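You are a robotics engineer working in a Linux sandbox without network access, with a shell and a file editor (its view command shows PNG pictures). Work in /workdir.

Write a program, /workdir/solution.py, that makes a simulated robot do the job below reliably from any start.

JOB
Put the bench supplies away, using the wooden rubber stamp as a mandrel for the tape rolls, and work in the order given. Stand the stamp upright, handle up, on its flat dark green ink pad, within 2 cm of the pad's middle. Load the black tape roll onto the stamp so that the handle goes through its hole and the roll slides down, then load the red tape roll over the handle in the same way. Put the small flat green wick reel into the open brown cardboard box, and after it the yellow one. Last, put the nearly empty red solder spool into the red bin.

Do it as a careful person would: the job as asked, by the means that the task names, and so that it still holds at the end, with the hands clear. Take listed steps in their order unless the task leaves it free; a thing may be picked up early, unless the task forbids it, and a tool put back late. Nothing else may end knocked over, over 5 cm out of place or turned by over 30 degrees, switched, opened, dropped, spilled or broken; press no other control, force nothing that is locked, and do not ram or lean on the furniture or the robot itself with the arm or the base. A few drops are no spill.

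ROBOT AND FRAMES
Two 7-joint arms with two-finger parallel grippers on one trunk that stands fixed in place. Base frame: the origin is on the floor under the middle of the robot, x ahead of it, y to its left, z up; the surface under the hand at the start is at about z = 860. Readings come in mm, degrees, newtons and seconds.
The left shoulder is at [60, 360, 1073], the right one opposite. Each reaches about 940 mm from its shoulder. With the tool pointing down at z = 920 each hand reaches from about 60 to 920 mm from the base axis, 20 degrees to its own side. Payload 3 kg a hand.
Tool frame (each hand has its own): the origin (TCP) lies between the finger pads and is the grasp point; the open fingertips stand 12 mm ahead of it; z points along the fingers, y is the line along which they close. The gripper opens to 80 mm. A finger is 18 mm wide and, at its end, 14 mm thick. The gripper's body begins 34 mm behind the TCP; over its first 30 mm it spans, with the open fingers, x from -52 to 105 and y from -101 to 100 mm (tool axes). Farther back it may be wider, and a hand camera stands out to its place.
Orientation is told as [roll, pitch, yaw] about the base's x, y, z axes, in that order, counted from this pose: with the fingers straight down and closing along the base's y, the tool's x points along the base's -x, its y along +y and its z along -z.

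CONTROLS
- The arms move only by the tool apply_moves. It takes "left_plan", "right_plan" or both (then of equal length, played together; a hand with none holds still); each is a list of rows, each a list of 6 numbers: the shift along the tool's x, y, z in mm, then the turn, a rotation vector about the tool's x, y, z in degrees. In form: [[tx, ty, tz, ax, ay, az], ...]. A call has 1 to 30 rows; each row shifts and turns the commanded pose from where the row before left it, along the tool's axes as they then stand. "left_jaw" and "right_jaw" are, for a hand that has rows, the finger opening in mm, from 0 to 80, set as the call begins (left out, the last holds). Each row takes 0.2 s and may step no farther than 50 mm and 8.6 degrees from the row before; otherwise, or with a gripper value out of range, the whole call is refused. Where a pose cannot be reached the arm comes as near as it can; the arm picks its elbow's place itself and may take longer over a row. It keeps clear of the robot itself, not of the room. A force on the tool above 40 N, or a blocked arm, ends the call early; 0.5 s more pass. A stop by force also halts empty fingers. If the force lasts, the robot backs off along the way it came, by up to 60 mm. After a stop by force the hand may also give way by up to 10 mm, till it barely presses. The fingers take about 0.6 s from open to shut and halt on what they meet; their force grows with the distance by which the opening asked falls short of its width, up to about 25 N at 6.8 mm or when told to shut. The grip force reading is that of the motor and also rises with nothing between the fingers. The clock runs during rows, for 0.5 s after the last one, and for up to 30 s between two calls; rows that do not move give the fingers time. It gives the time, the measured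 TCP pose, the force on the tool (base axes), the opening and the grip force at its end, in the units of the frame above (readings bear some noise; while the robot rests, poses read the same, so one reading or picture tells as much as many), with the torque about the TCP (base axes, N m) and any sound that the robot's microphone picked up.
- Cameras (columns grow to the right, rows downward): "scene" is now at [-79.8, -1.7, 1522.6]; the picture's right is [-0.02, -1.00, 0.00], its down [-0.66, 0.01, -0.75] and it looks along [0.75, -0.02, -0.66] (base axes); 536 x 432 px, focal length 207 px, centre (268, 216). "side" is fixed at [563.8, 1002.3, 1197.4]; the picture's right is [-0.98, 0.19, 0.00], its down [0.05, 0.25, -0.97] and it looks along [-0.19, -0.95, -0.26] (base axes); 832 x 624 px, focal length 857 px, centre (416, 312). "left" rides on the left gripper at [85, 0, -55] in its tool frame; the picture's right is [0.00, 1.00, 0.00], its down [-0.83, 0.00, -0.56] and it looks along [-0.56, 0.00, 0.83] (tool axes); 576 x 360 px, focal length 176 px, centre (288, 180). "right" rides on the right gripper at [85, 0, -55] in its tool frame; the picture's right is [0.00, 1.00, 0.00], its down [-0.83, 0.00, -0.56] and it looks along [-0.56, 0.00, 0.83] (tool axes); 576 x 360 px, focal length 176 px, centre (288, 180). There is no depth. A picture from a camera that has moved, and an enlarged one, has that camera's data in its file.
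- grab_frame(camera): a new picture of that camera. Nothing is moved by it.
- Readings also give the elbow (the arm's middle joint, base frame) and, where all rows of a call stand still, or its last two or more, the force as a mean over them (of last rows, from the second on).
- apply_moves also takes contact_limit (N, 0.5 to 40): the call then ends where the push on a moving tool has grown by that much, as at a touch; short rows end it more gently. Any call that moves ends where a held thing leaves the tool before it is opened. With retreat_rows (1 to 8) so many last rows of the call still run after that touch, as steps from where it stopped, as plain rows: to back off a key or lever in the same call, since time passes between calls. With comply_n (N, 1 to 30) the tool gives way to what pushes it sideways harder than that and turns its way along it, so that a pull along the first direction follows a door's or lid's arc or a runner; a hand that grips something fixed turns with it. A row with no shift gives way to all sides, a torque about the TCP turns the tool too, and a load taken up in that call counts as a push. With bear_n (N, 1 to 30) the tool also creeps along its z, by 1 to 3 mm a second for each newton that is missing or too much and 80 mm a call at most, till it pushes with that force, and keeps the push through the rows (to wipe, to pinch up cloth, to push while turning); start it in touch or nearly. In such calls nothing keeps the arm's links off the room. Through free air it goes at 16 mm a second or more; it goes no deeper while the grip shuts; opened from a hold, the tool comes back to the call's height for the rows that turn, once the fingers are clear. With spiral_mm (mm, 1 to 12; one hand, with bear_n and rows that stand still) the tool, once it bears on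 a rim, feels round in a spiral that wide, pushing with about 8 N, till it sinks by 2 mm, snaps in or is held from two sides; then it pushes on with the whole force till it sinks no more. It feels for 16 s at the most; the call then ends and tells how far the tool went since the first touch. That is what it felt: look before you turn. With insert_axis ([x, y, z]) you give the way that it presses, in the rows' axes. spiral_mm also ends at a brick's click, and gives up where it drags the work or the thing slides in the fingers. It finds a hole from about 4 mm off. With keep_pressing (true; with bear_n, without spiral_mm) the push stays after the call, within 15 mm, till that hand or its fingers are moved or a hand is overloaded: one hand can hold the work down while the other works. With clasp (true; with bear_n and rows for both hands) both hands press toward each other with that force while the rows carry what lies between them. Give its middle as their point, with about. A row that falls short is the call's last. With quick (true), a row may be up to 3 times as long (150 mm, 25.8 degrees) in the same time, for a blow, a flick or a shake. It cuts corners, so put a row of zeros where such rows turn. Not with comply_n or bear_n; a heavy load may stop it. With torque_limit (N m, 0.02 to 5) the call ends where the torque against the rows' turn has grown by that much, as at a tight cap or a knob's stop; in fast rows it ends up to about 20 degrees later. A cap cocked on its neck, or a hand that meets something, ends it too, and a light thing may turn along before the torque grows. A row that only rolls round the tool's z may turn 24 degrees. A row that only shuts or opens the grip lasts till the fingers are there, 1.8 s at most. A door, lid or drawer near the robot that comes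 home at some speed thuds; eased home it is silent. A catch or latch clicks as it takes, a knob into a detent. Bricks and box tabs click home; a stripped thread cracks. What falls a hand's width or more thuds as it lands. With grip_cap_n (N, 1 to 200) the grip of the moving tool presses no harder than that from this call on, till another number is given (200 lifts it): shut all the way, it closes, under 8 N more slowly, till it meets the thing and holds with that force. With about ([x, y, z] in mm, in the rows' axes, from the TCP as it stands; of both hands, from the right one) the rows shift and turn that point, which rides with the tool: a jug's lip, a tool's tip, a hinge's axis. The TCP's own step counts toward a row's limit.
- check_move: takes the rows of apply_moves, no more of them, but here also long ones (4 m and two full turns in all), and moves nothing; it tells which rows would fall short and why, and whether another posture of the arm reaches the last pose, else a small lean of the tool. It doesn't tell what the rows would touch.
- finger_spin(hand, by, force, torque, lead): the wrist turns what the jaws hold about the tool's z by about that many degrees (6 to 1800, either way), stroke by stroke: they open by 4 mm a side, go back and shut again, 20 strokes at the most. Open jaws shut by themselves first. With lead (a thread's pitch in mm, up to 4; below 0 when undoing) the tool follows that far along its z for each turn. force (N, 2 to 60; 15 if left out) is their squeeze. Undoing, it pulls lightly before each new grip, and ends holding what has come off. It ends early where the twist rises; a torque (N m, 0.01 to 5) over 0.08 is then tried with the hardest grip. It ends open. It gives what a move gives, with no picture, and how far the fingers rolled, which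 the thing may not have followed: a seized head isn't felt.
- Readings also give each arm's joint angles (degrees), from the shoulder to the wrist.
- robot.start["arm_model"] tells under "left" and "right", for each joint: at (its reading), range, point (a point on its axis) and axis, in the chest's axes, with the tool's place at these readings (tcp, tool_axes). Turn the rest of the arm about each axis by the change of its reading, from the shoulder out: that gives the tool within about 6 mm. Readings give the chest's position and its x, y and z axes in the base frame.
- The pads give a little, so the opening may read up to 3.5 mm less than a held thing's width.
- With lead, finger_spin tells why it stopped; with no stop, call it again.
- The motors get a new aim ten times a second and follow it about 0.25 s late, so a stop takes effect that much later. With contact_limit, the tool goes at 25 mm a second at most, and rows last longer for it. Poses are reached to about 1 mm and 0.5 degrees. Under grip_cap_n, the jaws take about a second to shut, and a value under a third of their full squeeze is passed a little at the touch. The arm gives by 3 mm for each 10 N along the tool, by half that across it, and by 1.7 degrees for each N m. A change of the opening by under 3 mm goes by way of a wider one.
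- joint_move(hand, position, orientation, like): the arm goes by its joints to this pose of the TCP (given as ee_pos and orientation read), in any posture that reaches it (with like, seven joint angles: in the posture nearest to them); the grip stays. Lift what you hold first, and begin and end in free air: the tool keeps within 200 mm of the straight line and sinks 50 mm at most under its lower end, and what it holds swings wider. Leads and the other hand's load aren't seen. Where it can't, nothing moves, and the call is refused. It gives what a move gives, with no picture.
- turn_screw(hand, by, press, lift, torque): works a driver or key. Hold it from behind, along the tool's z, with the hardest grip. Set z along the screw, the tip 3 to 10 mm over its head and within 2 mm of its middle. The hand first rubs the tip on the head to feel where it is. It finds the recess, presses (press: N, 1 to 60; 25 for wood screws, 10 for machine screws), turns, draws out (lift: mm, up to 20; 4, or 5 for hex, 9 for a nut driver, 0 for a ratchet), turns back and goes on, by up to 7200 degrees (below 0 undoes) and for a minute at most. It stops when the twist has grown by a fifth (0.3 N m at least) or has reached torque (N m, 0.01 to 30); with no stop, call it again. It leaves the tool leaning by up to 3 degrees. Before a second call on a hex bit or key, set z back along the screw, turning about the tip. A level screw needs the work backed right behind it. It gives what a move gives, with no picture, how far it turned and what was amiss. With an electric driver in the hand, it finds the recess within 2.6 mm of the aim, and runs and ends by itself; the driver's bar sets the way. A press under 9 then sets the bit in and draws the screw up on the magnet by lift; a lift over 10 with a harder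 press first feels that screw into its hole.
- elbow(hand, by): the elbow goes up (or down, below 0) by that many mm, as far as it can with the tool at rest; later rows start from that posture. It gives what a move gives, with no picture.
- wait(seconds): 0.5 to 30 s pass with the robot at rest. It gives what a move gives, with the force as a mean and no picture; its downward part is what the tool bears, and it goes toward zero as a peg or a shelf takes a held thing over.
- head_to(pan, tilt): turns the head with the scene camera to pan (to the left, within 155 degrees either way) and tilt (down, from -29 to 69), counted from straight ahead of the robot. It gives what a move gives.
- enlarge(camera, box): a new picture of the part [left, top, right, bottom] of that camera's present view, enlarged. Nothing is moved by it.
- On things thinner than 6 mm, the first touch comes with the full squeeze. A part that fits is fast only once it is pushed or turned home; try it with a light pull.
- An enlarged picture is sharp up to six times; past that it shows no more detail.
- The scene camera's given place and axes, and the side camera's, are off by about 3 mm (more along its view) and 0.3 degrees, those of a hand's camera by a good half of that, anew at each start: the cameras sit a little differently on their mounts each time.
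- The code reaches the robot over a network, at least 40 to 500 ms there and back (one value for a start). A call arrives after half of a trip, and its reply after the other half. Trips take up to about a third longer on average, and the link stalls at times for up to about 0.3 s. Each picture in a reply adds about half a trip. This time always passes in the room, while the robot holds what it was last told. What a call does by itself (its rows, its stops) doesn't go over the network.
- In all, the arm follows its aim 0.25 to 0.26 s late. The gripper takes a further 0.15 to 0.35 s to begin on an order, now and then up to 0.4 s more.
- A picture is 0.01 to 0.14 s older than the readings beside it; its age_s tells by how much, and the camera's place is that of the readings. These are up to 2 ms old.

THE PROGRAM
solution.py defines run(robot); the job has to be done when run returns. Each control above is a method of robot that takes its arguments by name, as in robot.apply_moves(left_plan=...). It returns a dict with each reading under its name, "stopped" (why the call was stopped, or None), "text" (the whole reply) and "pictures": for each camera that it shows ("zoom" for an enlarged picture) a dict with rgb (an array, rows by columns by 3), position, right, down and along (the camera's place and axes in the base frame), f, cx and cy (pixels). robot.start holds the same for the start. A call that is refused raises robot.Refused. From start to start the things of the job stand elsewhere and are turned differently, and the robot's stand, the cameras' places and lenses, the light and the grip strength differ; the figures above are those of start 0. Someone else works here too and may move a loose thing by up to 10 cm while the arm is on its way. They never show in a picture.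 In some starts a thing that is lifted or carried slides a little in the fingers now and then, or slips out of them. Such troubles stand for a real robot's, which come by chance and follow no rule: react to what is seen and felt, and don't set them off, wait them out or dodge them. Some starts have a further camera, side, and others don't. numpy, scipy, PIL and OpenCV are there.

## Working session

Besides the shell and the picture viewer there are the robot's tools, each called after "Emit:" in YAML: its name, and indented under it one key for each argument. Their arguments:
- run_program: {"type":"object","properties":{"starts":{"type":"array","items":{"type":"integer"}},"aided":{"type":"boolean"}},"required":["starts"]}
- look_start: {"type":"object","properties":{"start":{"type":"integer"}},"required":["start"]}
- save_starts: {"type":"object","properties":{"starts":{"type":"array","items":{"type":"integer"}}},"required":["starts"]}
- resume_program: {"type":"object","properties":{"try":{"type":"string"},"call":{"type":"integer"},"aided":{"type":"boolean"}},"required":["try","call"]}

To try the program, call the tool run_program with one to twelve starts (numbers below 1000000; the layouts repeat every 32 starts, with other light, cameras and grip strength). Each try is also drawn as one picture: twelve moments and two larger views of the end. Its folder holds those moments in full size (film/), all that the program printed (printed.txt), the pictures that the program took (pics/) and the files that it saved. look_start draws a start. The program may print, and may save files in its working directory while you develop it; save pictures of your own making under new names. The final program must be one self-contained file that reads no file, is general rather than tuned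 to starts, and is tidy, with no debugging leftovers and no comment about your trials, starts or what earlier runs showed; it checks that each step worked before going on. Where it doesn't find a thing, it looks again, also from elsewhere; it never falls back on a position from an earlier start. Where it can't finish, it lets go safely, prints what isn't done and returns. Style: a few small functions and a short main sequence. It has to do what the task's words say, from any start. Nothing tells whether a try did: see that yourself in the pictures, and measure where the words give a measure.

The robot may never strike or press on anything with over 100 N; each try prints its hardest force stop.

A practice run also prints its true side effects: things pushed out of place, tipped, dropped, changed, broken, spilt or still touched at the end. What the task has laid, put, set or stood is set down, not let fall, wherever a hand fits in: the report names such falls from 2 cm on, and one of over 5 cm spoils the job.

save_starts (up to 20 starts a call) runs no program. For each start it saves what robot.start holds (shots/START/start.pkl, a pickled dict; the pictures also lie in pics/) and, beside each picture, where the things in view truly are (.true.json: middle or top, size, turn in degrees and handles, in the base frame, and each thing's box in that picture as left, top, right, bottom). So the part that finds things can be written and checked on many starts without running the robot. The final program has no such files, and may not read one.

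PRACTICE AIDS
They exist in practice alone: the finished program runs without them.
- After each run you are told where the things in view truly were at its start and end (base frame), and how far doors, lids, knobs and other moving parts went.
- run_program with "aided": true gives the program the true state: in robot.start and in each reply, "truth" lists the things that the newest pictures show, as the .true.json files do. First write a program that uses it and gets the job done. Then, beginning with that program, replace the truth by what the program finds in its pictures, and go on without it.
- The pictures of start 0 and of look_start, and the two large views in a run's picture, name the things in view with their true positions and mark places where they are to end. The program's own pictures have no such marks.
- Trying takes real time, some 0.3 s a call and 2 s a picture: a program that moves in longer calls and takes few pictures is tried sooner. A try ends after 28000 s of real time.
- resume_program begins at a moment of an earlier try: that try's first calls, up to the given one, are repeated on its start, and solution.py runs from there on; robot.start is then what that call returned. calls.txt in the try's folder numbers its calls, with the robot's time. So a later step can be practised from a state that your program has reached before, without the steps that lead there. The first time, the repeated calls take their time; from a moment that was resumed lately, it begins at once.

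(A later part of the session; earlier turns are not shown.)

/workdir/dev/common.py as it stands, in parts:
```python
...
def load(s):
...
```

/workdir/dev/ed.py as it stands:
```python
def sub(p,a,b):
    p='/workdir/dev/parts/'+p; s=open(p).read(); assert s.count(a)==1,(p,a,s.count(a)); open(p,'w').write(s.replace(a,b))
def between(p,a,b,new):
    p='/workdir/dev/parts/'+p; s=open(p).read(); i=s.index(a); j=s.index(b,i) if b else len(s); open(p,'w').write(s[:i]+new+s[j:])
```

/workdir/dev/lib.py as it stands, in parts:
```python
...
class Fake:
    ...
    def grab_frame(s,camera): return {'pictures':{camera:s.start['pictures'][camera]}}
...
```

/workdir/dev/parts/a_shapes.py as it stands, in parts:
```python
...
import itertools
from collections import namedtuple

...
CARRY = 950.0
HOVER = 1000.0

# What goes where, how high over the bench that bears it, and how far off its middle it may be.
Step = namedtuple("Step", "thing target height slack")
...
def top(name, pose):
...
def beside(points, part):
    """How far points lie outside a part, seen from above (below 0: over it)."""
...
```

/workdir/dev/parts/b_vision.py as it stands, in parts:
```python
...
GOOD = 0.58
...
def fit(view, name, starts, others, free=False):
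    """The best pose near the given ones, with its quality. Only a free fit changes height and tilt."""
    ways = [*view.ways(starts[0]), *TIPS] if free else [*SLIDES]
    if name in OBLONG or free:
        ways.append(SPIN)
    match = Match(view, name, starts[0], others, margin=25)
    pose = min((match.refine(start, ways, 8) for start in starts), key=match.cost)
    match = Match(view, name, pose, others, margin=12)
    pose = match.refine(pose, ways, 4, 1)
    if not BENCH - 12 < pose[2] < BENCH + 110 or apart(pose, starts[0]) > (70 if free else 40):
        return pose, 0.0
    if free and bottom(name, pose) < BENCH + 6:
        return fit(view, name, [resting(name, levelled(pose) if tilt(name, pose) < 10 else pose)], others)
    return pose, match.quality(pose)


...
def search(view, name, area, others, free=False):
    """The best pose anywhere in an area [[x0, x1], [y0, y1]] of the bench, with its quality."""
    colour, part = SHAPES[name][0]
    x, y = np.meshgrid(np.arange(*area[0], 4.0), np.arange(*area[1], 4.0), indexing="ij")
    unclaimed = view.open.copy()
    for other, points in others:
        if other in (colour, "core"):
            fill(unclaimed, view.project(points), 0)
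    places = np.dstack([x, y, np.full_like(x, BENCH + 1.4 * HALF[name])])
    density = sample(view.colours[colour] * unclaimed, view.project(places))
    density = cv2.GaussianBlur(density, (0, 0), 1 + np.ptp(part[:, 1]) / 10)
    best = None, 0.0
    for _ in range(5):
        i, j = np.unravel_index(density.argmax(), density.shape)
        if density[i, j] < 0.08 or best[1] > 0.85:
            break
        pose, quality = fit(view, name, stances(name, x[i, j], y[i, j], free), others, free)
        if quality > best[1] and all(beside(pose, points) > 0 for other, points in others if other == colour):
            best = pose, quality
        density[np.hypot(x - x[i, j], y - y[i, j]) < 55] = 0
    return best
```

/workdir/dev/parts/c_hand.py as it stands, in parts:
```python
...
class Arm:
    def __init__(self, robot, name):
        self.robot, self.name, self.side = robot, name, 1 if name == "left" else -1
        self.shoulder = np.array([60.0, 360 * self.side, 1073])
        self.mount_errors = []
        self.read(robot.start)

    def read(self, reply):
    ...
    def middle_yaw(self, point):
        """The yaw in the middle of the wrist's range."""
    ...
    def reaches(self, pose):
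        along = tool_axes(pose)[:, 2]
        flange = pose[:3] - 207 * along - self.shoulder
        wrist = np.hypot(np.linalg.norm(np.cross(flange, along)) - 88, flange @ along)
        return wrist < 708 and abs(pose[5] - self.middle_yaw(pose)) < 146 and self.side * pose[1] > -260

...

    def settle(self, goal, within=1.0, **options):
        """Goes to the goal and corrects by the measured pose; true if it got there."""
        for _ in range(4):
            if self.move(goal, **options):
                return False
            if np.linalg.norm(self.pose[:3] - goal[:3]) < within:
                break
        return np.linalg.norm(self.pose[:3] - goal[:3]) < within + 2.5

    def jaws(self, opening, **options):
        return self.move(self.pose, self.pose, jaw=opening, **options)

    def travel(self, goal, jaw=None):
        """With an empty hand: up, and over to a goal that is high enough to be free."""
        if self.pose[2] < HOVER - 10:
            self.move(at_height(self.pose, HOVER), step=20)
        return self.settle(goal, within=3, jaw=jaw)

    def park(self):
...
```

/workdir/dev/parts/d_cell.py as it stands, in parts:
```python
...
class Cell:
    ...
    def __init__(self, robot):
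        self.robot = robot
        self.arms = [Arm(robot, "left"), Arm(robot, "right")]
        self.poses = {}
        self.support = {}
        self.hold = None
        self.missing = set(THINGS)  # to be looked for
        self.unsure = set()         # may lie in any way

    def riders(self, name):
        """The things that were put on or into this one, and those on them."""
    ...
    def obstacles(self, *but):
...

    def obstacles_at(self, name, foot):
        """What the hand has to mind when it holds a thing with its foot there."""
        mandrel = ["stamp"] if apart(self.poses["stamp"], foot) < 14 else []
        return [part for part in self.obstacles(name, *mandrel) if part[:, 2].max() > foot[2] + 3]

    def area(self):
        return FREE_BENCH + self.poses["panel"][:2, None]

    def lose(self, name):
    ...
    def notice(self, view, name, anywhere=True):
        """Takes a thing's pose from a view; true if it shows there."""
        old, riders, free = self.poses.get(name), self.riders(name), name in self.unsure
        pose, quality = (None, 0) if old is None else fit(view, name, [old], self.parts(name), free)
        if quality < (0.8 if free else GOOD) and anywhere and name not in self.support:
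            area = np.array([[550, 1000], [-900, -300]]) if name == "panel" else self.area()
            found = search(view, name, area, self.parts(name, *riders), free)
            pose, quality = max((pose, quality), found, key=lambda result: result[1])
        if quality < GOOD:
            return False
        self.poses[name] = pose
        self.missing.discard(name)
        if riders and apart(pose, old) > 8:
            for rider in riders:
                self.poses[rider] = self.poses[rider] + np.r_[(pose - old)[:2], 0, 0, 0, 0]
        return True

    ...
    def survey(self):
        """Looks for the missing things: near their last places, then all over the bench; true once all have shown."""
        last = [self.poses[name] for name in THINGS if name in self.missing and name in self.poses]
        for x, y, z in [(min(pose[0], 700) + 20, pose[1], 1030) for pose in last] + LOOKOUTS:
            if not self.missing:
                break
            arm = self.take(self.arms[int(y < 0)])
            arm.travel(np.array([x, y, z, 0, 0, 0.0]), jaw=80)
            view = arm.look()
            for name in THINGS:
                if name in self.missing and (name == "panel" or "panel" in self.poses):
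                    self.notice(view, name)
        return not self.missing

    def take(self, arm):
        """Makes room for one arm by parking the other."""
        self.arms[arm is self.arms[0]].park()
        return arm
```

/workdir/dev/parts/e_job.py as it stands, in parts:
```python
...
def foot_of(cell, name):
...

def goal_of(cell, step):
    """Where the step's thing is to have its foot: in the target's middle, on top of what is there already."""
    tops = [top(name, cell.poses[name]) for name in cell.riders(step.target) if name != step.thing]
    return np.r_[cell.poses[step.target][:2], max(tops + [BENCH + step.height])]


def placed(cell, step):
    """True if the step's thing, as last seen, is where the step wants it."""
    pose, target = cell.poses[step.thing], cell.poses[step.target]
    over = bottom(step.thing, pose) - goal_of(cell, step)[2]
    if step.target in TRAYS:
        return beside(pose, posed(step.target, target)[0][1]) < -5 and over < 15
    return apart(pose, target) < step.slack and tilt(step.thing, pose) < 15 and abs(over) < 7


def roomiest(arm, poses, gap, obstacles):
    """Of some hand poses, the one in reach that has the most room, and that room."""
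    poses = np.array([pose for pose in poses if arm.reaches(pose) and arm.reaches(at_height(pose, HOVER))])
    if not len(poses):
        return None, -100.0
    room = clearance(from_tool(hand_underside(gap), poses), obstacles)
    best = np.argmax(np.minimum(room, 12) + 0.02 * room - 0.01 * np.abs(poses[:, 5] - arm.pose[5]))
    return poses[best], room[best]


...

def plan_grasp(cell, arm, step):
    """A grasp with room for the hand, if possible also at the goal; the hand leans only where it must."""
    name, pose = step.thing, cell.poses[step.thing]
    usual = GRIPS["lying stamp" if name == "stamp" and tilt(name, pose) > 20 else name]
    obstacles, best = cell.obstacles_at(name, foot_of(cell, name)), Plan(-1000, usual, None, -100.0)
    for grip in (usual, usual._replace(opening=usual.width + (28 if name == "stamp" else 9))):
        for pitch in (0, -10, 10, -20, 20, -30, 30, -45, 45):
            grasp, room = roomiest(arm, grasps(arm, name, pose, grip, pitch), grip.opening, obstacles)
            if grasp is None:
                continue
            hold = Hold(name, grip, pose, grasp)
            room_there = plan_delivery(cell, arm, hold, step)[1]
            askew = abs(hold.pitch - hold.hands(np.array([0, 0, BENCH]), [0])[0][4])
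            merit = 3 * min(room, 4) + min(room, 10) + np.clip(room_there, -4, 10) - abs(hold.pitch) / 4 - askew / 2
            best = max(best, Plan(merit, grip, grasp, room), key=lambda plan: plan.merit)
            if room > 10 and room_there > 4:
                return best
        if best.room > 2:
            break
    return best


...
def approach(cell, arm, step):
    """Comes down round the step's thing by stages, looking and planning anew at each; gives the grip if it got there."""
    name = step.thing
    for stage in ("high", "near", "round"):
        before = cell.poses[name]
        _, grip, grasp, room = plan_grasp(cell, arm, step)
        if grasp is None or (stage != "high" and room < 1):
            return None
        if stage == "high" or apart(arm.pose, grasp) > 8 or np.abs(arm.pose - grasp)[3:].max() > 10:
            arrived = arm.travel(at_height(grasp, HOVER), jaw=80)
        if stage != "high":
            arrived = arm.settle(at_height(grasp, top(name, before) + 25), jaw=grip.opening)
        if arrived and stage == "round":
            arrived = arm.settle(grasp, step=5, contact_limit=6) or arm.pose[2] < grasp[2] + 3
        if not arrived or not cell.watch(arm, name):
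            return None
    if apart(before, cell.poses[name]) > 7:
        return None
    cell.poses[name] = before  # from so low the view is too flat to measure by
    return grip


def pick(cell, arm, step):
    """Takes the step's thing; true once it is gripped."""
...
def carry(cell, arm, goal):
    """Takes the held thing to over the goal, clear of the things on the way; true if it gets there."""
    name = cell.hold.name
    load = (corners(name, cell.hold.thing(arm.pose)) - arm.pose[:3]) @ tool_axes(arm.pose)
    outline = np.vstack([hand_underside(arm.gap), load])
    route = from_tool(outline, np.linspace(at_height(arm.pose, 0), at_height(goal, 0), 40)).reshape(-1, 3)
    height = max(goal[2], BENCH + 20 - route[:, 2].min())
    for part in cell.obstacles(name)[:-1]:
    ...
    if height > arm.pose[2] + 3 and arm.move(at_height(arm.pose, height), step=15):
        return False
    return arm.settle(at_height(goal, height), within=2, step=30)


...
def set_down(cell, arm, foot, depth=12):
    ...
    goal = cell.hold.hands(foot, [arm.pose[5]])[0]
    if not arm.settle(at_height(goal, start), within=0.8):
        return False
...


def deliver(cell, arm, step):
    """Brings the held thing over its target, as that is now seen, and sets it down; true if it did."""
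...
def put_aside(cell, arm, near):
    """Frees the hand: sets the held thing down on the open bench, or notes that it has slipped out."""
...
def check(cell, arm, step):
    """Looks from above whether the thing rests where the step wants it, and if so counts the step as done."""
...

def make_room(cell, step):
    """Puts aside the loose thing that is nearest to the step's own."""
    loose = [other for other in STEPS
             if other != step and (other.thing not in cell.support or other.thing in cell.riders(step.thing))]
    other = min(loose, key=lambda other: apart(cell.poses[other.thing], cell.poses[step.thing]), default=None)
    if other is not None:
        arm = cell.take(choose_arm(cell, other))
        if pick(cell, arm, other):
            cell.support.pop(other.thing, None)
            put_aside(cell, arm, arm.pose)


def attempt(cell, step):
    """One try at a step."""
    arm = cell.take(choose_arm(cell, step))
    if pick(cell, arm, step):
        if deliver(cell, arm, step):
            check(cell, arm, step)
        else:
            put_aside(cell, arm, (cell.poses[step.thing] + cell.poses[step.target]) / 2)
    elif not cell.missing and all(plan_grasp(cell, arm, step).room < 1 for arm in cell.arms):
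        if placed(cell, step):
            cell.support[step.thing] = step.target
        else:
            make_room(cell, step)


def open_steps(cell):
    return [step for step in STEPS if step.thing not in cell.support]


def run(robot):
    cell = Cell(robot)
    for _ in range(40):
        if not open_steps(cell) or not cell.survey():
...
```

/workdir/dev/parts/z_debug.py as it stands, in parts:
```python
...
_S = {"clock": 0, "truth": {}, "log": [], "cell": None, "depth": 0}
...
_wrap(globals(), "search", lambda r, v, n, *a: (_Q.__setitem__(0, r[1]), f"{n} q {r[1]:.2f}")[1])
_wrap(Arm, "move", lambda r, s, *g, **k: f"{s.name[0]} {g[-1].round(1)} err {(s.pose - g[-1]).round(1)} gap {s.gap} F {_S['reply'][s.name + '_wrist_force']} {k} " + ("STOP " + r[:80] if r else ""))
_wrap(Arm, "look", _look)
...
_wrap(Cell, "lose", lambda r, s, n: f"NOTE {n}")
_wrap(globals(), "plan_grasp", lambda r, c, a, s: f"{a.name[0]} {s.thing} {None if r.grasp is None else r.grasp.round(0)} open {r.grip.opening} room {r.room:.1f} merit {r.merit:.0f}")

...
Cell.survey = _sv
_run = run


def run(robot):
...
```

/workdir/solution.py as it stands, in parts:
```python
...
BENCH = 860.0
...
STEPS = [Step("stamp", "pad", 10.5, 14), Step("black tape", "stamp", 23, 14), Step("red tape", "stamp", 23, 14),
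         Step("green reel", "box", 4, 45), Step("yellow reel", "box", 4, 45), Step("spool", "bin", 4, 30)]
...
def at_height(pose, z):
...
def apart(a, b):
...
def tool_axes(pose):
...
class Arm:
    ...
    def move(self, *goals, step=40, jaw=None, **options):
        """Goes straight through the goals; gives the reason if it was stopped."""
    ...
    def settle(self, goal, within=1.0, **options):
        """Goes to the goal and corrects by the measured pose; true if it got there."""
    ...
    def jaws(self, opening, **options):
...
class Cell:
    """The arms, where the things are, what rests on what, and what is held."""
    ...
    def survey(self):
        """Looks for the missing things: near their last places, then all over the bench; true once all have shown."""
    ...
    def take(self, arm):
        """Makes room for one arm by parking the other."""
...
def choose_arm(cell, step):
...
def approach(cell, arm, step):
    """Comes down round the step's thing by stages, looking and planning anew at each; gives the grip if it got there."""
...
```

```bash
cd /workdir/dev; cat exp.py | head -60; cat stress.py | head -50
```

```text
def run(robot):
    np.set_printoptions(linewidth=200, suppress=True)
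    cell = Cell(robot)
    cell.survey(THINGS)
    for n, m in robot.start["arm_model"].items():
        print(n, m if n == "left" else "")
    def rows(a, b):
        n = int(max(np.linalg.norm((b - a)[3:]) / 30, 2)); path = np.linspace(a, b, n + 1)
        return [[*tool_axes(a).T @ (b[:3] - a[:3]), *Rotation.from_matrix(tool_axes(a).T @ tool_axes(b)).as_rotvec(degrees=True)] for a, b in zip(path, path[1:])]
    arm = cell.take(cell.arms[0])
    arm.travel(np.array([560, 200, 1000, 0, 0, -60.]))
    first = True
    for xy in ((560, 250), (500, 50), (680, 100), (680, 380)):
        for pitch in (-45, -30, 30, 45, 65):
            line = ""
            for yaw in range(-225, 121, 15):
                g = np.r_[xy, 900, 0, pitch, yaw]; mid = np.r_[xy, 1000, 0, 0, yaw]
                r = robot.check_move(left_plan=np.array(rows(arm.pose, mid) + rows(mid, g)).tolist())
                if first or (pitch == 65 and yaw == 0 and xy[1] == 250): print(r); first = False
                ok = "short" not in r["text"]
                line += ("#" if ok else ".") if arm.reaches(g) else ("o" if ok else " ")
            print(xy, f"{pitch:4d}", line, round(arm.middle_yaw(g)))
    for step in (STEPS[3], STEPS[5]):
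        arm = cell.take(choose_arm(cell, step))
        while not pick(cell, arm, step): pass
        home = arm.pose.copy()
        up = at_height(home, 1100)
        show = np.array([520, 0, 1200, 75, 0, 0.])
        arm.move(up, show)
        p = robot.grab_frame(camera="side")["pictures"]["side"]
        u, v = View(p).project(arm.pose[:3])
        robot.enlarge(camera="side", box=[int(u - 70), int(v - 52), int(u + 70), int(v + 52)])
        arm.move(up); set_down(cell, arm, cell.poses[step.thing][:3])
        arm.travel(up)
    print("\n" * 3000)

def run(robot):
    np.set_printoptions(linewidth=200, suppress=True)
    cell = Cell(robot)
    def truth(arm):
        r = robot.grab_frame(camera=arm.name)
        t = [t for t in r["truth"] if t["name"] == "rubber stamp"][0]
        return np.array([*t["centre"][:2], t["foot_top_z"][0], t["yaw"], 0, t.get("tilt", 0)], float)
    t = [t for t in robot.start["truth"] if t["name"] == "rubber stamp"][0]
    s = np.array([*t["centre"][:2], 860, t["yaw"], 0, 0.])
    arm = cell.take(cell.arms[int(s[1] < 0)])
    for h, force, rel in CONF:
        yaw = (s[3] - rel + 90) % 180 - 90
        arm.travel(np.r_[s[:2], 960, 0, 0, yaw], jaw=50)
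        s = truth(arm)
        arm.settle(np.r_[s[:2], 940, 0, 0, yaw]); s = truth(arm)
        yaw = (s[3] - rel + 90) % 180 - 90
        out = []
        for k in range(N):
            g = np.r_[s[:2], 860 + h, 0, 0, yaw]
            arm.settle(g, step=10)
            arm.jaws(0, grip_cap_n=force); gap = arm.gap
            arm.move(at_height(g, g[2] + 20), at_height(g, g[2] + 3), step=10)
            arm.move(at_height(g, g[2] - 10), step=1, contact_limit=2)
            dz = arm.pose[2] - g[2]
            arm.jaws(50)
            n = truth(arm)
            d = tool_axes(arm.pose).T @ (n - s)[:3]
            out.append(f"[{gap:.1f} dz{dz:.1f} d{d[0]:.0f},{d[1]:.0f},{d[2]:.0f} t{n[5]:.0f}]")
            for j in range(4):
                if abs((tool_axes(arm.pose).T @ (n[:3] - arm.pose[:3]))[1]) < 6: break
                arm.jaws(0, grip_cap_n=force); arm.jaws(50); n = truth(arm)
                out.append(f"RE{(tool_axes(arm.pose).T @ (n[:3] - arm.pose[:3]))[1]:.0f}")
            s = n
            if s[5] > 20: print("FELL", h, force, rel, *out); return
        print(h, force, rel, "relnow", round((s[3] - arm.pose[5]) % 180), *out)
    print("\n" * 3000)
N = 20
CONF = [(27.5, 15, 62), (27.5, 8, 90), (29.5, 8, 90), (27.5, 8, 20)]
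```

```bash
cd /workdir/dev; cat > exp.py <<'EOF'

def run(robot):
    np.set_printoptions(linewidth=200, suppress=True)
    FULL = {'spool': 'nearly empty solder spool', 'red tape': 'insulating tape', 'black tape': 'insulating tape', 'green reel': 'desoldering wick reel'}
    cell = Cell(robot)
    cell.survey()
    def truth(arm, name):
        r = robot.grab_frame(camera=arm.name)
        t = min([t for t in r["truth"] if t["name"] == FULL[name]], key=lambda t: apart(np.array(t["centre"]), arm.pose))
        return np.array(t["centre"], float), t.get("tilt", 0), t["yaw"]
    for k, force, height, n in CONF:
        step = STEPS[k]; name = step.thing
        arm = cell.take(choose_arm(cell, step))
        grip = approach(cell, arm, step)
        if grip is None: print("no approach", name); continue
        g = arm.pose.copy(); g[2] = BENCH + height; out = []
        for i in range(n):
            arm.move(g, step=10)
            arm.jaws(0, grip_cap_n=force); gap = arm.gap
            stop = arm.move(at_height(g, g[2] + 30), step=15) or arm.move(*[arm.pose] * 12)
            c, t, yaw = truth(arm, name)
            d = tool_axes(arm.pose).T @ (c - arm.pose[:3])
            out.append(f"[{gap:.1f} {d[0]:.0f},{d[2]:.0f} t{t:.0f} y{(yaw - arm.pose[5]) % 360:.0f}{' LOST' if stop else ''}]")
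            if stop:
                arm.jaws(80); c = truth(arm, name)[0]; g[:2] = c[:2]
                arm.settle(at_height(g, arm.pose[2]))
            else:
                g[:2] = c[:2]
                arm.move(at_height(arm.pose, g[2] + 1), step=15); arm.jaws(grip.opening)
            g[5] += 3 * (1 if i % 12 < 6 else -1)
        print(name, force, height, "lost", sum("LOST" in o for o in out), "of", n, *out)
        cell.poses[name][:2] = g[:2]
    print("\n" * 3000)
CONF = [(1, 200, 17, 24), (1, 10, 17, 24), (5, 200, 42, 16), (3, 200, 14, 16)]
EOF
cat parts/[a-y]_*.py exp.py > ../solution.py
```

```text
(no output)
```

Emit:
run_program:
  starts: [13,14]
  aided: true

```text
start 13: the program ran to its end; ended at 810 s after 615 calls; force stops 0; side effects: none; picture: runs/013_start13/film.png
truly, at the start (base frame, mm): rubber stamp middle [479.0, 210.0, 890.0], turned -91.0 degrees; ink pad middle [695.0, 72.0, 865.0], turned -112.0 degrees; insulating tape middle [605.0, 161.0, 869.0], turned 161.0 degrees; insulating tape middle [694.0, -20.0, 869.0], turned 175.0 degrees; desoldering wick reel middle [558.0, -78.0, 864.0], turned 43.0 degrees; shipping box middle [515.0, -223.0, 880.0], turned -22.0 degrees; desoldering wick reel middle [467.0, 13.0, 864.0], turned -75.0 degrees; nearly empty solder spool middle [596.0, -357.0, 881.0], turned -80.0 degrees; reject bin middle [549.0, -466.0, 877.0], turned -95.0 degrees; hold-down bar middle [808.0, 141.0, 944.0], slid to -0.1 (shut 0.0, open 14.0); belt switch middle [775.0, -395.0, 924.0], turned to 50.0 degrees (shut 0.0, open 100.0); solar panel middle [872.0, 143.0, 918.0], turned -90.0 degrees; soldering pallet middle [872.0, 143.0, 914.0], turned -90.0 degrees; stopper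 switch middle [775.0, -450.0, 924.0], turned to 0.0 degrees (shut 0.0, open 90.0); clamp switch middle [775.0, -505.0, 924.0], turned to 0.0 degrees (shut 0.0, open 90.0)
truly, at the end (base frame, mm): rubber stamp middle [479.0, 210.0, 890.0], turned -91.0 degrees; ink pad middle [695.0, 72.0, 865.0], turned -112.0 degrees; insulating tape middle [606.0, 166.0, 869.0], turned 153.0 degrees; insulating tape middle [694.0, -20.0, 869.0], turned 175.0 degrees; desoldering wick reel middle [557.0, -78.0, 864.0], turned 45.0 degrees; shipping box middle [515.0, -223.0, 880.0], turned -22.0 degrees; desoldering wick reel middle [467.0, 13.0, 864.0], turned -75.0 degrees; nearly empty solder spool middle [593.0, -360.0, 881.0], turned -68.0 degrees; reject bin middle [549.0, -466.0, 877.0], turned -95.0 degrees; hold-down bar middle [808.0, 141.0, 944.0], slid to -0.1 (shut 0.0, open 14.0); soldering pallet middle [872.0, 143.0, 914.0], turned -90.0 degrees; belt switch middle [775.0, -395.0, 924.0], turned to 50.0 degrees (shut 0.0, open 100.0); solar panel middle [872.0, 143.0, 918.0], turned -90.0 degrees; stopper switch middle [775.0, -450.0, 924.0], turned to 0.0 degrees (shut 0.0, open 90.0)
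truly, parts that move: hold-down bar slides from 0 (shut) to 14 (open) mm: -0.1 at the start, -0.1 to -0.1 on the way, -0.1 at the end; belt switch turns from 0 (shut) to 100 (open) degrees: 50 at the start, 50 to 50 on the way, 50 at the end; stopper switch turns from 0 (shut) to 90 (open) degrees: 0 at the start, 0 to 0 on the way, 0 at the end; clamp switch turns from 0 (shut) to 90 (open) degrees: 0 at the start, 0 to 0 on the way, 0 at the end; reset button slides from 0 (shut) to 4 (open) mm: -0 at the start, -0 to -0 on the way, -0 at the end; main switch turns from 0 (shut) to 90 (open) degrees: 90 at the start, 90 to 90 on the way, 90 at the end; emergency stop button slides from 0 (shut) to 8 (open) mm: 0 at the start, 0 to 0 on the way, 0 at the end; test button slides from 0 (shut) to 4 (open) mm: -0 at the start, -0 to -0 on the way, -0 at the end

start 14: the program ran to its end; ended at 1062 s after 612 calls; force stops 0; side effects: none; picture: runs/013_start14/film.png
truly, at the start (base frame, mm): rubber stamp middle [644.0, 26.0, 890.0], turned -64.0 degrees; ink pad middle [570.0, 58.0, 865.0], turned 148.0 degrees; insulating tape middle [609.0, 219.0, 869.0], turned 69.0 degrees; insulating tape middle [501.0, 409.0, 869.0], turned -108.0 degrees; desoldering wick reel middle [494.0, -129.0, 864.0], turned 47.0 degrees; shipping box middle [590.0, -379.0, 880.0], turned 50.0 degrees; desoldering wick reel middle [529.0, -245.0, 864.0], turned -166.0 degrees; nearly empty solder spool middle [450.0, -341.0, 881.0], turned 171.0 degrees; reject bin middle [430.0, -479.0, 877.0], turned -161.0 degrees; hold-down bar middle [758.0, 191.0, 944.0], slid to -0.1 (shut 0.0, open 14.0); solar panel middle [822.0, 193.0, 918.0], turned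 -90.0 degrees; soldering pallet middle [822.0, 193.0, 914.0], turned -90.0 degrees; belt switch middle [725.0, -345.0, 924.0], turned to 50.0 degrees (shut 0.0, open 100.0); stopper switch middle [725.0, -400.0, 924.0], turned to 0.0 degrees (shut 0.0, open 90.0); clamp switch middle [725.0, -455.0, 924.0], turned to 0.0 degrees (shut 0.0, open 90.0)
truly, at the end (base frame, mm): rubber stamp middle [644.0, 26.0, 890.0], turned -64.0 degrees; ink pad middle [570.0, 58.0, 865.0], turned 148.0 degrees; insulating tape middle [604.0, 219.0, 869.0], turned 55.0 degrees; insulating tape middle [501.0, 409.0, 869.0], turned -108.0 degrees; desoldering wick reel middle [493.0, -133.0, 864.0], turned 45.0 degrees; shipping box middle [590.0, -379.0, 880.0], turned 50.0 degrees; desoldering wick reel middle [529.0, -245.0, 864.0], turned -166.0 degrees; nearly empty solder spool middle [444.0, -344.0, 881.0], turned 166.0 degrees; reject bin middle [430.0, -479.0, 877.0], turned -161.0 degrees; belt switch middle [725.0, -345.0, 924.0], turned to 50.0 degrees (shut 0.0, open 100.0); stopper switch middle [725.0, -400.0, 924.0], turned to 0.0 degrees (shut 0.0, open 90.0); clamp switch middle [725.0, -455.0, 924.0], turned to 0.0 degrees (shut 0.0, open 90.0); hold-down bar middle [758.0, 191.0, 944.0], slid to -0.1 (shut 0.0, open 14.0); reset button middle [725.0, -510.0, 917.0], slid to -0.0 (shut 0.0, open 4.0)
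truly, parts that move: hold-down bar slides from 0 (shut) to 14 (open) mm: -0.1 at the start, -0.1 to -0.1 on the way, -0.1 at the end; belt switch turns from 0 (shut) to 100 (open) degrees: 50 at the start, 50 to 50 on the way, 50 at the end; stopper switch turns from 0 (shut) to 90 (open) degrees: 0 at the start, 0 to 0 on the way, 0 at the end; clamp switch turns from 0 (shut) to 90 (open) degrees: 0 at the start, 0 to 0 on the way, 0 at the end; reset button slides from 0 (shut) to 4 (open) mm: -0 at the start, -0 to -0 on the way, -0 at the end; main switch turns from 0 (shut) to 90 (open) degrees: 90 at the start, 90 to 90 on the way, 90 at the end; emergency stop button slides from 0 (shut) to 8 (open) mm: 0 at the start, 0 to 0 on the way, 0 at the end
```

```bash
cd /workdir; grep -hv '^\s*$' runs/013_*/printed.txt
```

```text
black tape 200 17 lost 0 of 24 [61.1 0,8 t0 y154] [61.2 0,8 t0 y151] [61.5 0,7 t0 y149] [61.1 0,7 t0 y146] [61.1 -2,8 t1 y142] [60.4 -1,7 t0 y139] [59.2 -0,7 t0 y136] [60.1 -0,7 t1 y138] [60.8 -3,7 t0 y141] [61.3 -1,8 t0 y144] [61.2 -2,9 t0 y142] [61.2 1,7 t0 y145] [61.4 1,7 t0 y148] [61.2 1,8 t0 y144] [60.5 0,8 t0 y141] [59.8 -1,7 t0 y137] [59.6 -1,8 t0 y134] [60.3 2,7 t0 y130] [61.3 -0,7 t1 y127] [60.0 -1,8 t1 y131] [59.7 1,8 t0 y134] [60.0 0,7 t1 y137] [60.5 -2,8 t0 y140] [61.0 0,7 t0 y142]
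black tape 10 17 lost 0 of 24 [60.9 -0,8 t0 y141] [60.2 1,7 t1 y138] [59.7 1,8 t0 y134] [60.2 3,7 t1 y133] [60.8 -1,8 t0 y130] [61.6 -1,7 t0 y126] [61.6 1,8 t0 y125] [61.1 -1,8 t0 y128] [60.7 -0,8 t0 y131] [59.9 0,8 t0 y134] [59.9 0,6 t0 y136] [60.4 -2,7 t0 y139] [61.2 -1,8 t0 y142] [60.3 -1,8 t0 y138] [60.1 1,8 t1 y135] [60.4 0,7 t1 y132] [60.9 3,7 t1 y130] [61.2 -1,8 t0 y126] [61.7 0,6 t0 y124] [61.1 -0,6 t0 y128] [60.6 0,8 t0 y131] [59.7 0,7 t0 y134] [59.8 -1,6 t1 y137] [60.8 2,8 t1 y139]
spool 200 42 lost 0 of 16 [58.9 1,21 t0 y251] [59.2 2,22 t0 y250] [60.2 -0,20 t1 y250] [59.6 1,22 t0 y252] [59.1 -2,22 t0 y249] [60.2 1,21 t0 y246] [60.8 0,22 t1 y244] [60.0 -3,20 t1 y247] [58.8 0,21 t0 y251] [59.1 1,22 t0 y254] [59.9 0,20 t0 y256] [60.6 1,21 t0 y259] [61.1 1,21 t0 y262] [60.4 2,20 t0 y258] [60.0 -0,20 t0 y256] [59.1 -3,20 t0 y254]
green reel 200 14 lost 0 of 16 [44.4 -0,9 t0 y5] [44.3 1,9 t1 y2] [43.9 -2,10 t0 y0] [44.0 2,9 t0 y357] [44.3 1,10 t0 y354] [44.5 -1,10 t0 y352] [44.6 0,9 t1 y349] [44.7 0,9 t0 y352] [44.3 1,10 t0 y356] [44.2 1,10 t0 y359] [44.2 -1,8 t0 y2] [44.3 -1,10 t0 y5] [44.3 -2,10 t1 y7] [44.4 3,8 t1 y3] [44.2 -2,8 t0 y1] [44.2 -1,10 t0 y358]
black tape 200 17 lost 0 of 24 [60.6 1,8 t0 y68] [61.0 2,8 t0 y66] [61.2 0,7 t1 y63] [61.2 1,8 t0 y59] [61.2 -1,7 t0 y56] [60.7 -1,7 t0 y53] [60.1 -1,8 t0 y50] [60.8 -1,8 t0 y53] [60.8 -1,8 t0 y55] [60.7 -0,7 t0 y57] [61.1 -1,8 t0 y60] [61.1 -0,8 t0 y64] [60.7 -1,8 t0 y67] [61.2 -0,8 t0 y63] [61.1 -1,7 t0 y61] [61.3 -0,9 t1 y58] [60.9 0,7 t0 y54] [60.5 1,8 t0 y51] [60.0 -0,6 t0 y47] [60.2 0,7 t0 y50] [60.6 -0,7 t0 y53] [61.0 -0,8 t0 y56] [61.2 -0,7 t0 y57] [61.0 -2,6 t1 y56]
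black tape 10 17 lost 1 of 24 [61.9 0,8 t0 y59] [61.6 -0,7 t0 y56] [61.1 1,8 t0 y53] [60.6 -1,38 t0 y47 LOST] [60.0 -1,7 t0 y44] [60.9 -0,7 t0 y40] [61.5 1,7 t0 y37] [61.1 0,7 t0 y41] [59.7 0,7 t0 y44] [60.1 1,8 t0 y46] [60.4 -1,7 t0 y48] [60.9 -0,8 t0 y50] [61.1 1,7 t1 y53] [61.0 0,7 t0 y50] [60.2 -0,7 t1 y47] [59.8 0,8 t1 y44] [60.2 -1,8 t0 y42] [61.1 -0,8 t0 y39] [61.0 0,7 t1 y37] [60.6 -0,7 t0 y40] [59.9 -0,7 t0 y43] [60.1 -0,7 t0 y47] [60.7 2,8 t1 y50] [60.9 0,7 t0 y51]
spool 200 42 lost 0 of 16 [60.8 1,20 t1 y171] [61.1 -0,22 t1 y168] [61.4 2,21 t1 y165] [61.6 0,20 t1 y162] [61.3 -0,21 t1 y154] [60.3 -1,21 t1 y150] [59.1 -2,21 t1 y147] [60.2 -1,21 t1 y149] [60.5 0,21 t1 y152] [61.1 1,21 t0 y155] [61.4 1,21 t0 y158] [61.5 0,20 t0 y161] [61.4 -1,21 t0 y165] [61.5 -0,22 t0 y162] [61.5 -1,21 t0 y159] [61.2 1,21 t0 y156]
green reel 200 14 lost 0 of 16 [44.8 2,9 t0 y38] [44.5 -0,9 t0 y35] [44.2 2,9 t0 y30] [44.0 0,9 t0 y27] [44.1 -0,9 t0 y24] [44.3 1,10 t0 y21] [44.2 1,9 t0 y19] [44.0 1,9 t1 y22] [43.8 0,10 t1 y25] [44.3 -0,9 t0 y28] [44.1 1,10 t0 y30] [44.4 1,9 t0 y34] [44.3 -0,8 t0 y36] [44.2 0,10 t0 y33] [44.0 -3,9 t1 y29] [44.0 1,9 t1 y27]
```

```bash
cd /workdir/dev; grep -v '^\s*$' ../runs/012_start13/printed.txt | awk '$1>225 && $1<370' | grep -v "'jaw': 80\|look #\|contact_limit': [36]} $\|{} $" | cut -c1-170 | head -90
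```

```text
 226.1      move l [629.5 -11.8 876.2  -0.3   0.2  10. ] err [ 0.1 -0.2  0.1 -0.1 -0.3  0. ] gap 61.0 F [0.0, 0.1, -0.1] {'jaw': 0, 'grip_cap_n': 200} 
 226.1    pick RESULT True ['red tape']
 226.1    > deliver ['red tape']
 228.3      move l [629.6 -12.  968.6  -0.4  -0.1  10. ] err [-1.3 -0.8 -0.4 -0.1  0.  -0. ] gap 61.0 F [0.1, -0.7, -0.4] {'step': 15} 
 232.7      move l [ 662.    34.3  968.6    0.    -0.1 -125.4] err [ 1.3  1.  -0.4  0.  -0.1  0.4] gap 61.0 F [-0.7, -0.4, -0.9] {'step': 30} 
 232.7      notice_held red tape True q 0.95 off [-2.4 -0.   7.3] pitch 0.1 ERR [-1.1 -1.7 -0.1] tilt 0/0
 232.7      notice stamp True q 0.94 [687.8  68.9 891.2   1.6 -13.9 143. ] ERR [-7.2 -4.1 -8.8] tilt 14/0
 232.7      notice_held red tape True q 0.94 off [-2.7 -0.   7.5] pitch 0.2 ERR [-1.3 -1.9 -0.3] tilt 0/0
 232.7      notice stamp True q 0.95 [ 684.7   66.3  892.    -2.   -17.2 -179. ] ERR [-10.3  -6.7  -8. ] tilt 17/0
 232.7      notice_held red tape True q 0.94 off [-2.3  0.   7.2] pitch 0.0 ERR [-1.  -1.6 -0. ] tilt 0/0
 232.7      notice stamp True q 0.96 [ 683.5   65.1  893.    -5.   -20.8 -162.8] ERR [-11.5  -7.9  -7. ] tilt 21/0
 232.7      lose NOTE stamp
 232.7    deliver RESULT False ['red tape']
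 232.7    > put_aside []
 237.0      move l [ 670.9  -29.8  953.6    0.     0.  -129.7] err [ 2.2  0.5 -2.2  0.   0.4 -0.2] gap 61.0 F [1.2, 0.8, 0.0] {'step': 30} 
 237.8      move l [ 670.9  -29.8  953.6    0.     0.  -129.7] err [-0.8 -1.5 -0.4 -0.2 -0.4 -0.2] gap 61.0 F [0.0, 0.0, -1.0] {'step': 30} 
 237.8      > set_down []
 249.6        move l [ 670.9  -29.8  864.7    0.     0.  -129.9] err [ 0.5  0.6 12.   0.2 -0.1  0. ] gap 61.0 F [0.2, 0.2, 0.2] {'step': 1, 'contact_limit': 2} STOP stopp
 250.8        move l [ 671.4  -29.2  876.7    0.2   -0.1 -129.9] err [ 0.7 -0.1  0.   0.   0.   0. ] gap 68.7 F [0.1, 0.2, -0.5] {'jaw': 69} 
 250.8      set_down RESULT True []
 250.8    put_aside RESULT None []
 250.8  attempt RESULT None ['red tape']
 250.8  > survey ['stamp']
 252.7  move l [ 672.1  -29.3 1000.     0.2   -0.1 -129.9] err [-0.8 -0.3  1.   0.   0.   0. ] gap 68.7 F [1.0, 0.3, -0.5] {'step': 20} 
 256.9  notice stamp True q 0.92 [ 703.2   74.2  890.     0.    -0.  -154.3] ERR [  8.2   1.2 -10. ] tilt 0/0
 256.9  survey RESULT True
 256.9  > attempt ['stamp']
 256.9    plan_grasp l stamp [703.  74. 889.   0. -10.  35.] open 50 room -6.2 merit -31
 256.9    plan_grasp r stamp [703.  74. 889.   0. -10.  35.] open 50 room -6.2 merit -31
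 256.9    > pick ['stamp']
 256.9      plan_grasp l stamp [703.  74. 889.   0. -10.  35.] open 50 room -6.2 merit -31
 265.2      search stamp q 0.71
 265.2      notice stamp True q 0.71 [ 696.    78.   901.9  168.6   32.6 -132.5] ERR [1.  5.  1.9] tilt 146/0
 265.2      search stamp q 0.70
 265.2      notice stamp True q 0.70 [ 696.    77.5  901.8  167.2   31.4 -135.8] ERR [1.  4.5 1.8] tilt 146/0
 265.2      plan_grasp l stamp None open 50 room -100.0 merit -1000
 265.2    pick RESULT False ['stamp']
 265.2    plan_grasp l stamp None open 50 room -100.0 merit -1000
 265.2    plan_grasp r stamp None open 50 room -100.0 merit -1000
 265.2    > make_room ['stamp']
 265.2      plan_grasp l black tape [ 706.   85.  901.    0.   10. -132.] open 80 room 8.8 merit 28
 265.2      plan_grasp r black tape [706.  85. 901.   0.  10. 204.] open 80 room 8.8 merit 28
 265.2      > pick ['black tape']
 265.2        plan_grasp l black tape [ 706.   85.  901.    0.   10. -132.] open 80 room 8.8 merit 28
 279.4        notice black tape True q 0.89 [694.9  72.2 892.5   0.    0.   -0.5] ERR [ 0.9 -0.8 -0.5] tilt 0/0
 279.4        notice black tape True q 0.89 [694.7  72.2 892.5   0.    0.   -0.5] ERR [ 0.7 -0.8 -0.5] tilt 0/0
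 279.4        plan_grasp l black tape [ 695.   72.  901.    0.   10. -185.] open 80 room 9.9 merit 29
 286.1        notice black tape True q 0.95 [694.5  71.6 892.5   0.    0.   -0.5] ERR [ 0.5 -1.4 -0.5] tilt 0/0
 286.1        plan_grasp l black tape [ 694.   72.  901.    0.   10. -185.] open 80 room 9.9 merit 29
 289.4        notice black tape True q 0.95 [693.9  71.8 892.5   0.    0.   -0.5] ERR [-0.1 -1.2 -0.5] tilt 0/0
 291.8        move l [ 694.5   72.1  901.2   -0.4   10.1 -185.6] err [-0.3 -0.4 -0.3  0.1 -0.4  0.1] gap 59.3 F [0.4, -0.4, 0.7] {'jaw': 0, 'grip_cap_n': 200} 
 291.8      pick RESULT True ['black tape']
 291.8      > put_aside []
 293.7        move l [ 694.2   71.7  966.5   -0.3    9.7 -185.5] err [ 0.8  0.3  1.8  0.  -0.1  0. ] gap 59.3 F [-0.5, -0.8, -1.1] {'step': 15} 
 295.1        move l [ 609.2  108.3  966.5    0.     9.7 -165.6] err [-1.2  2.5 -2.7  0.   0.1  0.1] gap 59.3 F [0.9, 0.0, -0.3] {'step': 30} 
 295.9        move l [ 609.2  108.3  966.5    0.     9.7 -165.6] err [-0.2 -0.9  0.4  0.  -0.   0. ] gap 59.3 F [-0.7, -0.2, 0.7] {'step': 30} 
 295.9        > set_down []
 306.1          move l [ 609.2  108.3  865.9    0.     9.7 -165.6] err [-1.1  0.6 11.6  0.  -0.   0. ] gap 59.3 F [0.6, -0.1, 0.2] {'step': 1, 'contact_limit': 2} STOP st
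 307.5          move l [ 608.1  108.9  877.5    0.     9.7 -165.6] err [0.  0.1 0.  0.  0.  0. ] gap 68.5 F [1.1, 0.0, 0.6] {'jaw': 69} 
 307.5        set_down RESULT True []
 307.5      put_aside RESULT None []
 307.5    make_room RESULT None ['stamp']
 307.5  attempt RESULT None ['stamp']
 307.5  > attempt ['stamp']
 307.5    plan_grasp l stamp None open 50 room -100.0 merit -1000
 307.5    plan_grasp r stamp None open 50 room -100.0 merit -1000
 307.5    > pick ['stamp']
 307.5      plan_grasp l stamp None open 50 room -100.0 merit -1000
 307.5    pick RESULT False ['stamp']
 307.5    plan_grasp l stamp None open 50 room -100.0 merit -1000
 307.5    plan_grasp r stamp None open 50 room -100.0 merit -1000
 307.5    > make_room ['stamp']
 307.5      plan_grasp l black tape [ 608.  109.  877.    0.    0. -166.] open 80 room 20.8 merit 25
 307.5      plan_grasp r black tape [608. 109. 878.   0. -10.   2.] open 80 room 32.5 merit 24
 307.5      > pick ['black tape']
 307.5        plan_grasp l black tape [ 608.  109.  877.    0.    0. -166.] open 80 room 20.8 merit 25
 311.2        move l [ 608.1  109.  1000.     0.     9.7 -165.6] err [-1.5 -0.4  0.5  0.   0.   0.1] gap 68.5 F [-0.5, -0.1, -0.9] {'step': 20} 
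 312.6        notice black tape True q 0.91 [607.8 108.1 869.5   0.    0.   19.4] ERR [-0.2 -0.9  0.5] tilt 0/0
 312.6        plan_grasp l black tape [ 608.  108.  877.    0.    0. -166.] open 80 room 20.8 merit 25
 315.6        notice black tape True q 0.96 [608.  108.2 869.5   0.    0.   19.4] ERR [ 0.  -0.8  0.5] tilt 0/0
 315.6        plan_grasp l black tape [ 608.  108.  877.    0.    0. -166.] open 80 room 20.8 merit 25
 320.4        notice black tape True q 0.98 [607.4 108.  869.5   0.    0.   19.4] ERR [-0.6 -1.   0.5] tilt 0/0
 322.7        move l [ 608.4  108.1  877.5   -0.1    0.2 -165.7] err [ 0.   0.  -0.2  0.   0.   0. ] gap 59.7 F [0.5, -1.2, -0.3] {'jaw': 0, 'grip_cap_n': 200} 
 322.7      pick RESULT True ['black tape']
 322.7      > put_aside []
 324.1        move l [ 608.4  108.1  897.4   -0.1    0.2 -165.7] err [-0.1  0.5 -0.3 -0.1  0.   0. ] gap 60.2 F [0.0, -0.3, -0.1] {'step': 15} 
 325.3        move l [ 609.7  108.5  897.4    0.     0.2 -165.6] err [-0.8  0.1  0.6  0.1 -0.  -0.1] gap 0.0 F [0.2, 0.5, -0.1] {'step': 30} STOP stopped in row 1 (left h
 325.3        lose NOTE black tape
 326.8        move l [ 608.9  108.6  898.     0.1    0.2 -165.7] err [-0.1 -0.1  0.   0.   0.   0. ] gap 30.1 F [0.1, 0.2, 0.6] {'jaw': 30} 
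 326.8      put_aside RESULT None []
```

```bash
cd /workdir/dev; python - <<'EOF'
from ed import *
sub('a_shapes.py','from collections import namedtuple','from collections import deque, namedtuple')
sub('b_vision.py','apart(pose, starts[0]) > (70 if free else 40)','apart(pose, starts[0]) > 80')
sub('b_vision.py','''        if quality > best[1] and all(beside(pose, points) > 0 for other, points in others if other == colour):
''','''        inside = (area[:, 0] - 30 < pose[:2]).all() and (pose[:2] < area[:, 1] + 30).all()
        if quality > best[1] and inside and all(beside(pose, points) > 0 for other, points in others if other == colour):
''')
sub('c_hand.py','''        self.mount_errors = []
''','''        self.mount_errors = []
        self.missed = deque(maxlen=3)  # poses that it lately failed to get to
''')
sub('c_hand.py','''        along = tool_axes(pose)[:, 2]
''','''        if any(apart(pose, missed) < 30 and abs(pose[5] - missed[5]) < 25 for missed in self.missed):
            return False
        along = tool_axes(pose)[:, 2]
''')
between('c_hand.py','    def settle(','    def jaws(','''    def settle(self, goal, within=1.5, **options):
        """Goes to the goal and corrects by the measured pose; true if it got there."""
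        for _ in range(4):
            if self.move(goal, **options):
                return False
            if np.linalg.norm(self.pose - goal) < within:
                return True
        if np.linalg.norm(self.pose - goal) > 4:
            self.missed.append(goal)
            return False
        return True

''')
sub('c_hand.py','self.settle(goal, within=3, jaw=jaw)','self.settle(goal, within=4, jaw=jaw)')
sub('d_cell.py','''        if quality < (0.8 if free else GOOD) and anywhere and name not in self.support:
''','''        if (name in self.missing or quality < (0.8 if free else GOOD)) and anywhere and name not in self.support:
''')
sub('d_cell.py','''        self.poses = {}
''','''        self.busy = self.arms[1]
        self.poses = {}
''')
sub('d_cell.py','''            arm = self.take(self.arms[int(y < 0)])
''','''            arm = self.take(self.busy if self.busy.side * y > -150 else self.arms[int(y < 0)])
''')
sub('d_cell.py','''        self.arms[arm is self.arms[0]].park()
''','''        self.arms[arm is self.arms[0]].park()
        self.busy = arm
''')
between('e_job.py','def goal_of(','def placed(','''def goal_of(cell, step):
    """Where the step's thing is to have its foot: in the target's middle, on top of what went there before."""
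    earlier = [other.thing for other in STEPS[:STEPS.index(step)] if cell.support.get(other.thing) == step.target]
    tops = [top(name, cell.poses[name]) for name in earlier]
    return np.r_[cell.poses[step.target][:2], max(tops + [BENCH + step.height])]


''')
sub('e_job.py','''    best = np.argmax(np.minimum(room, 12) + 0.02 * room - 0.01 * np.abs(poses[:, 5] - arm.pose[5]))
''','''    turn, strain = np.abs(poses[:, 5] - arm.pose[5]), np.abs(poses[:, 5] - arm.middle_yaw(poses[0])) - 100
    best = np.argmax(np.minimum(room, 12) + 0.02 * room - 0.01 * turn - 0.15 * np.maximum(strain, 0))
''')
sub('e_job.py','''def plan_grasp(cell, arm, step):''','''def plan_grasp(cell, arm, step, *without):''')
sub('e_job.py','cell.obstacles_at(name, foot_of(cell, name)), Plan','cell.obstacles_at(name, foot_of(cell, name), *without), Plan')
between('d_cell.py','    def obstacles_at(','    def area(','''    def obstacles_at(self, name, foot, *but):
        """What the hand has to mind when it holds a thing with its foot there."""
        mandrel = ["stamp"] if apart(self.poses["stamp"], foot) < 14 else []
        return [part for part in self.obstacles(name, *mandrel, *but) if part[:, 2].max() > foot[2] + 3]

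''')
sub('e_job.py','top(name, before) + 25), jaw=grip.opening)','top(name, before) + 25), within=3, jaw=grip.opening)')
sub('e_job.py','return arm.settle(at_height(goal, height), within=2, step=30)','return arm.settle(at_height(goal, height), within=3, step=30)')
sub('e_job.py','at_height(goal, start), within=0.8)','at_height(goal, start), within=1.2)')
between('e_job.py','def make_room(','def open_steps(','''def make_room(cell, step):
    """Puts aside the thing, of those still to be handled, that most hinders the grasp of the step's own."""
    def room_without(other):
        return max(plan_grasp(cell, arm, step, other.thing).room for arm in cell.arms)

    loose = [other for other in STEPS if other != step and apart(cell.poses[other.thing], cell.poses[step.thing]) < 130
             and (other.thing not in cell.support or other.thing in cell.riders(step.thing))]
    other = max(loose, key=room_without, default=step)
    if room_without(other) > room_without(step):
        arm = cell.take(choose_arm(cell, other))
        if pick(cell, arm, other):
            cell.support.pop(other.thing, None)
            put_aside(cell, arm, arm.pose)


def attempt(cell, step):
    """One try at a step."""
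    arm = cell.take(choose_arm(cell, step))
    if pick(cell, arm, step):
        if deliver(cell, arm, step):
            check(cell, arm, step)
        else:
            put_aside(cell, arm, (cell.poses[step.thing] + cell.poses[step.target]) / 2)
    elif not cell.missing and all(plan_grasp(cell, arm, step).room < 1 for arm in cell.arms):
        if placed(cell, step):
            cell.support[step.thing] = step.target
            cell.unsure.discard(step.thing)
        else:
            make_room(cell, step)
            cell.lose(step.thing)


''')
sub('e_job.py','for _ in range(40):','for _ in range(ATTEMPTS):')
sub('a_shapes.py','HOVER = 1000.0\n','HOVER = 1000.0\nATTEMPTS = 30\n')
sub('z_debug.py','_run = run\n','_run = run\nATTEMPTS = 10 + 3 * len(_DROPS)\n')
sub('z_debug.py','lambda r, c, a, s: f"{a.name[0]} {s.thing}','lambda r, c, a, s, *w: f"{w or str()}{a.name[0]} {s.thing}')
sub('z_debug.py','''F {_S['reply'][s.name + '_wrist_force']} {k} "''','''F {_S['reply'][s.name + '_wrist_force']} {k} " + (f"JOINTS {_S['reply'][s.name + '_joint angles']} " if np.abs(s.pose - g[-1])[3:].max() > 3 else "") + ""''')
EOF
python t_plan.py 0 13 20 7 9 1; python t_black.py "ramp(value,.75,.55)*ramp(sat,.25,.15);.2"; ./build.sh; python - <<'EOF'
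from common import *
print([k for k in load(0) if 'joint' in k]); print(load(0)['arm_model']['left'])
EOF
```

```text
0  panel:5 bin:1 box:1 spool:1 red t:3 black:1 pad:1 green:1 yello:1 stamp:2 [1, 1] 2.5
13  panel:4 bin:2 box:1 spool:0 red t:3 black:3 pad:5 green:2 yello:2 stamp:5 [1, 1] 2.1
20  panel:3 bin:2 box:4 spool:1 red t:3 black:2 pad:3 green:4 yello:1 stamp:2 [0, 1] 2.2
7  panel:2 bin:2 box:1 spool:1 red t:2 black:1 pad:2 green:1 yello:1 stamp:1 [1, 1] 2.0
9  panel:3 bin:2 box:3 spool:1 red t:2 black:3 pad:3 green:1 yello:1 stamp:2 [1, 1] 2.1
1  panel:3 bin:3 box:2 spool:1 red t:2 black:2 pad:2 green:1 yello:0 stamp:1 [1, 1] 2.9
ramp(value,.75,.55)*ramp(sat,.25,.15);.2
  far    n22 mean [ 0.2 -0.1 -3.9  5.8  9.7] max [ 1.9  1.5 13.7 17.3 15.1] q [0.72 0.73 0.84] fp [0.25 0.27 0.29]
  hover  n18 mean [ 0.1 -0.  -0.3 -0.3  4.6] max [1.5 0.8 2.  5.5 8.1] q [0.84 0.88 0.91] fp [0.   0.01 0.02]
  mid    n14 mean [-0.1 -0.   0.4 -1.1  1.6] max [2.3 0.6 3.1 2.7 2.8] q [0.93 0.93 0.95] fp [0. 0. 0.]
  low    n14 mean [-1.  -0.1  0.  -1.   0.9] max [5.  0.7 2.9 2.3 1.8] q [0.92 0.93 0.97] fp [0. 0. 0.]
1042 ../solution.py
['left_joint angles', 'right_joint angles']
{'at': [9.23, -10.46, 6.18, 123.77, 1.22, 66.64, 14.82], 'range': [[-164.0, 164.0], [-99.0, 99.0], [-164.0, 164.0], [6.0, 174.0], [-164.0, 164.0], [-33.0, 179.0], [-209.0, 119.0]], 'point': [[60.0, 360.0, 0.0], [60.0, 360.0, 0.0], [3.4, 369.2, 310.8], [81.6, 347.5, 325.6], [453.5, 247.2, 249.1], [453.5, 247.2, 249.1], [538.6, 224.7, 142.1]], 'axis': [[0.0, 0.0, -1.0], [0.1605, 0.987, 0.0], [0.1792, -0.0291, -0.9834], [0.2641, 0.9643, 0.0195], [-0.8874, 0.235, 0.3965], [0.2559, 0.9667, -0.0001], [0.0001, 0.0, 1.0]], 'slides': [False, False, False, False, False, False, False], 'tcp': [538.6, 224.7, 42.1], 'tool_axes':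 [[-1.0, 0.0001, 0.0001], [0.0001, 1.0, 0.0], [-0.0001, 0.0, -1.0]]}
```

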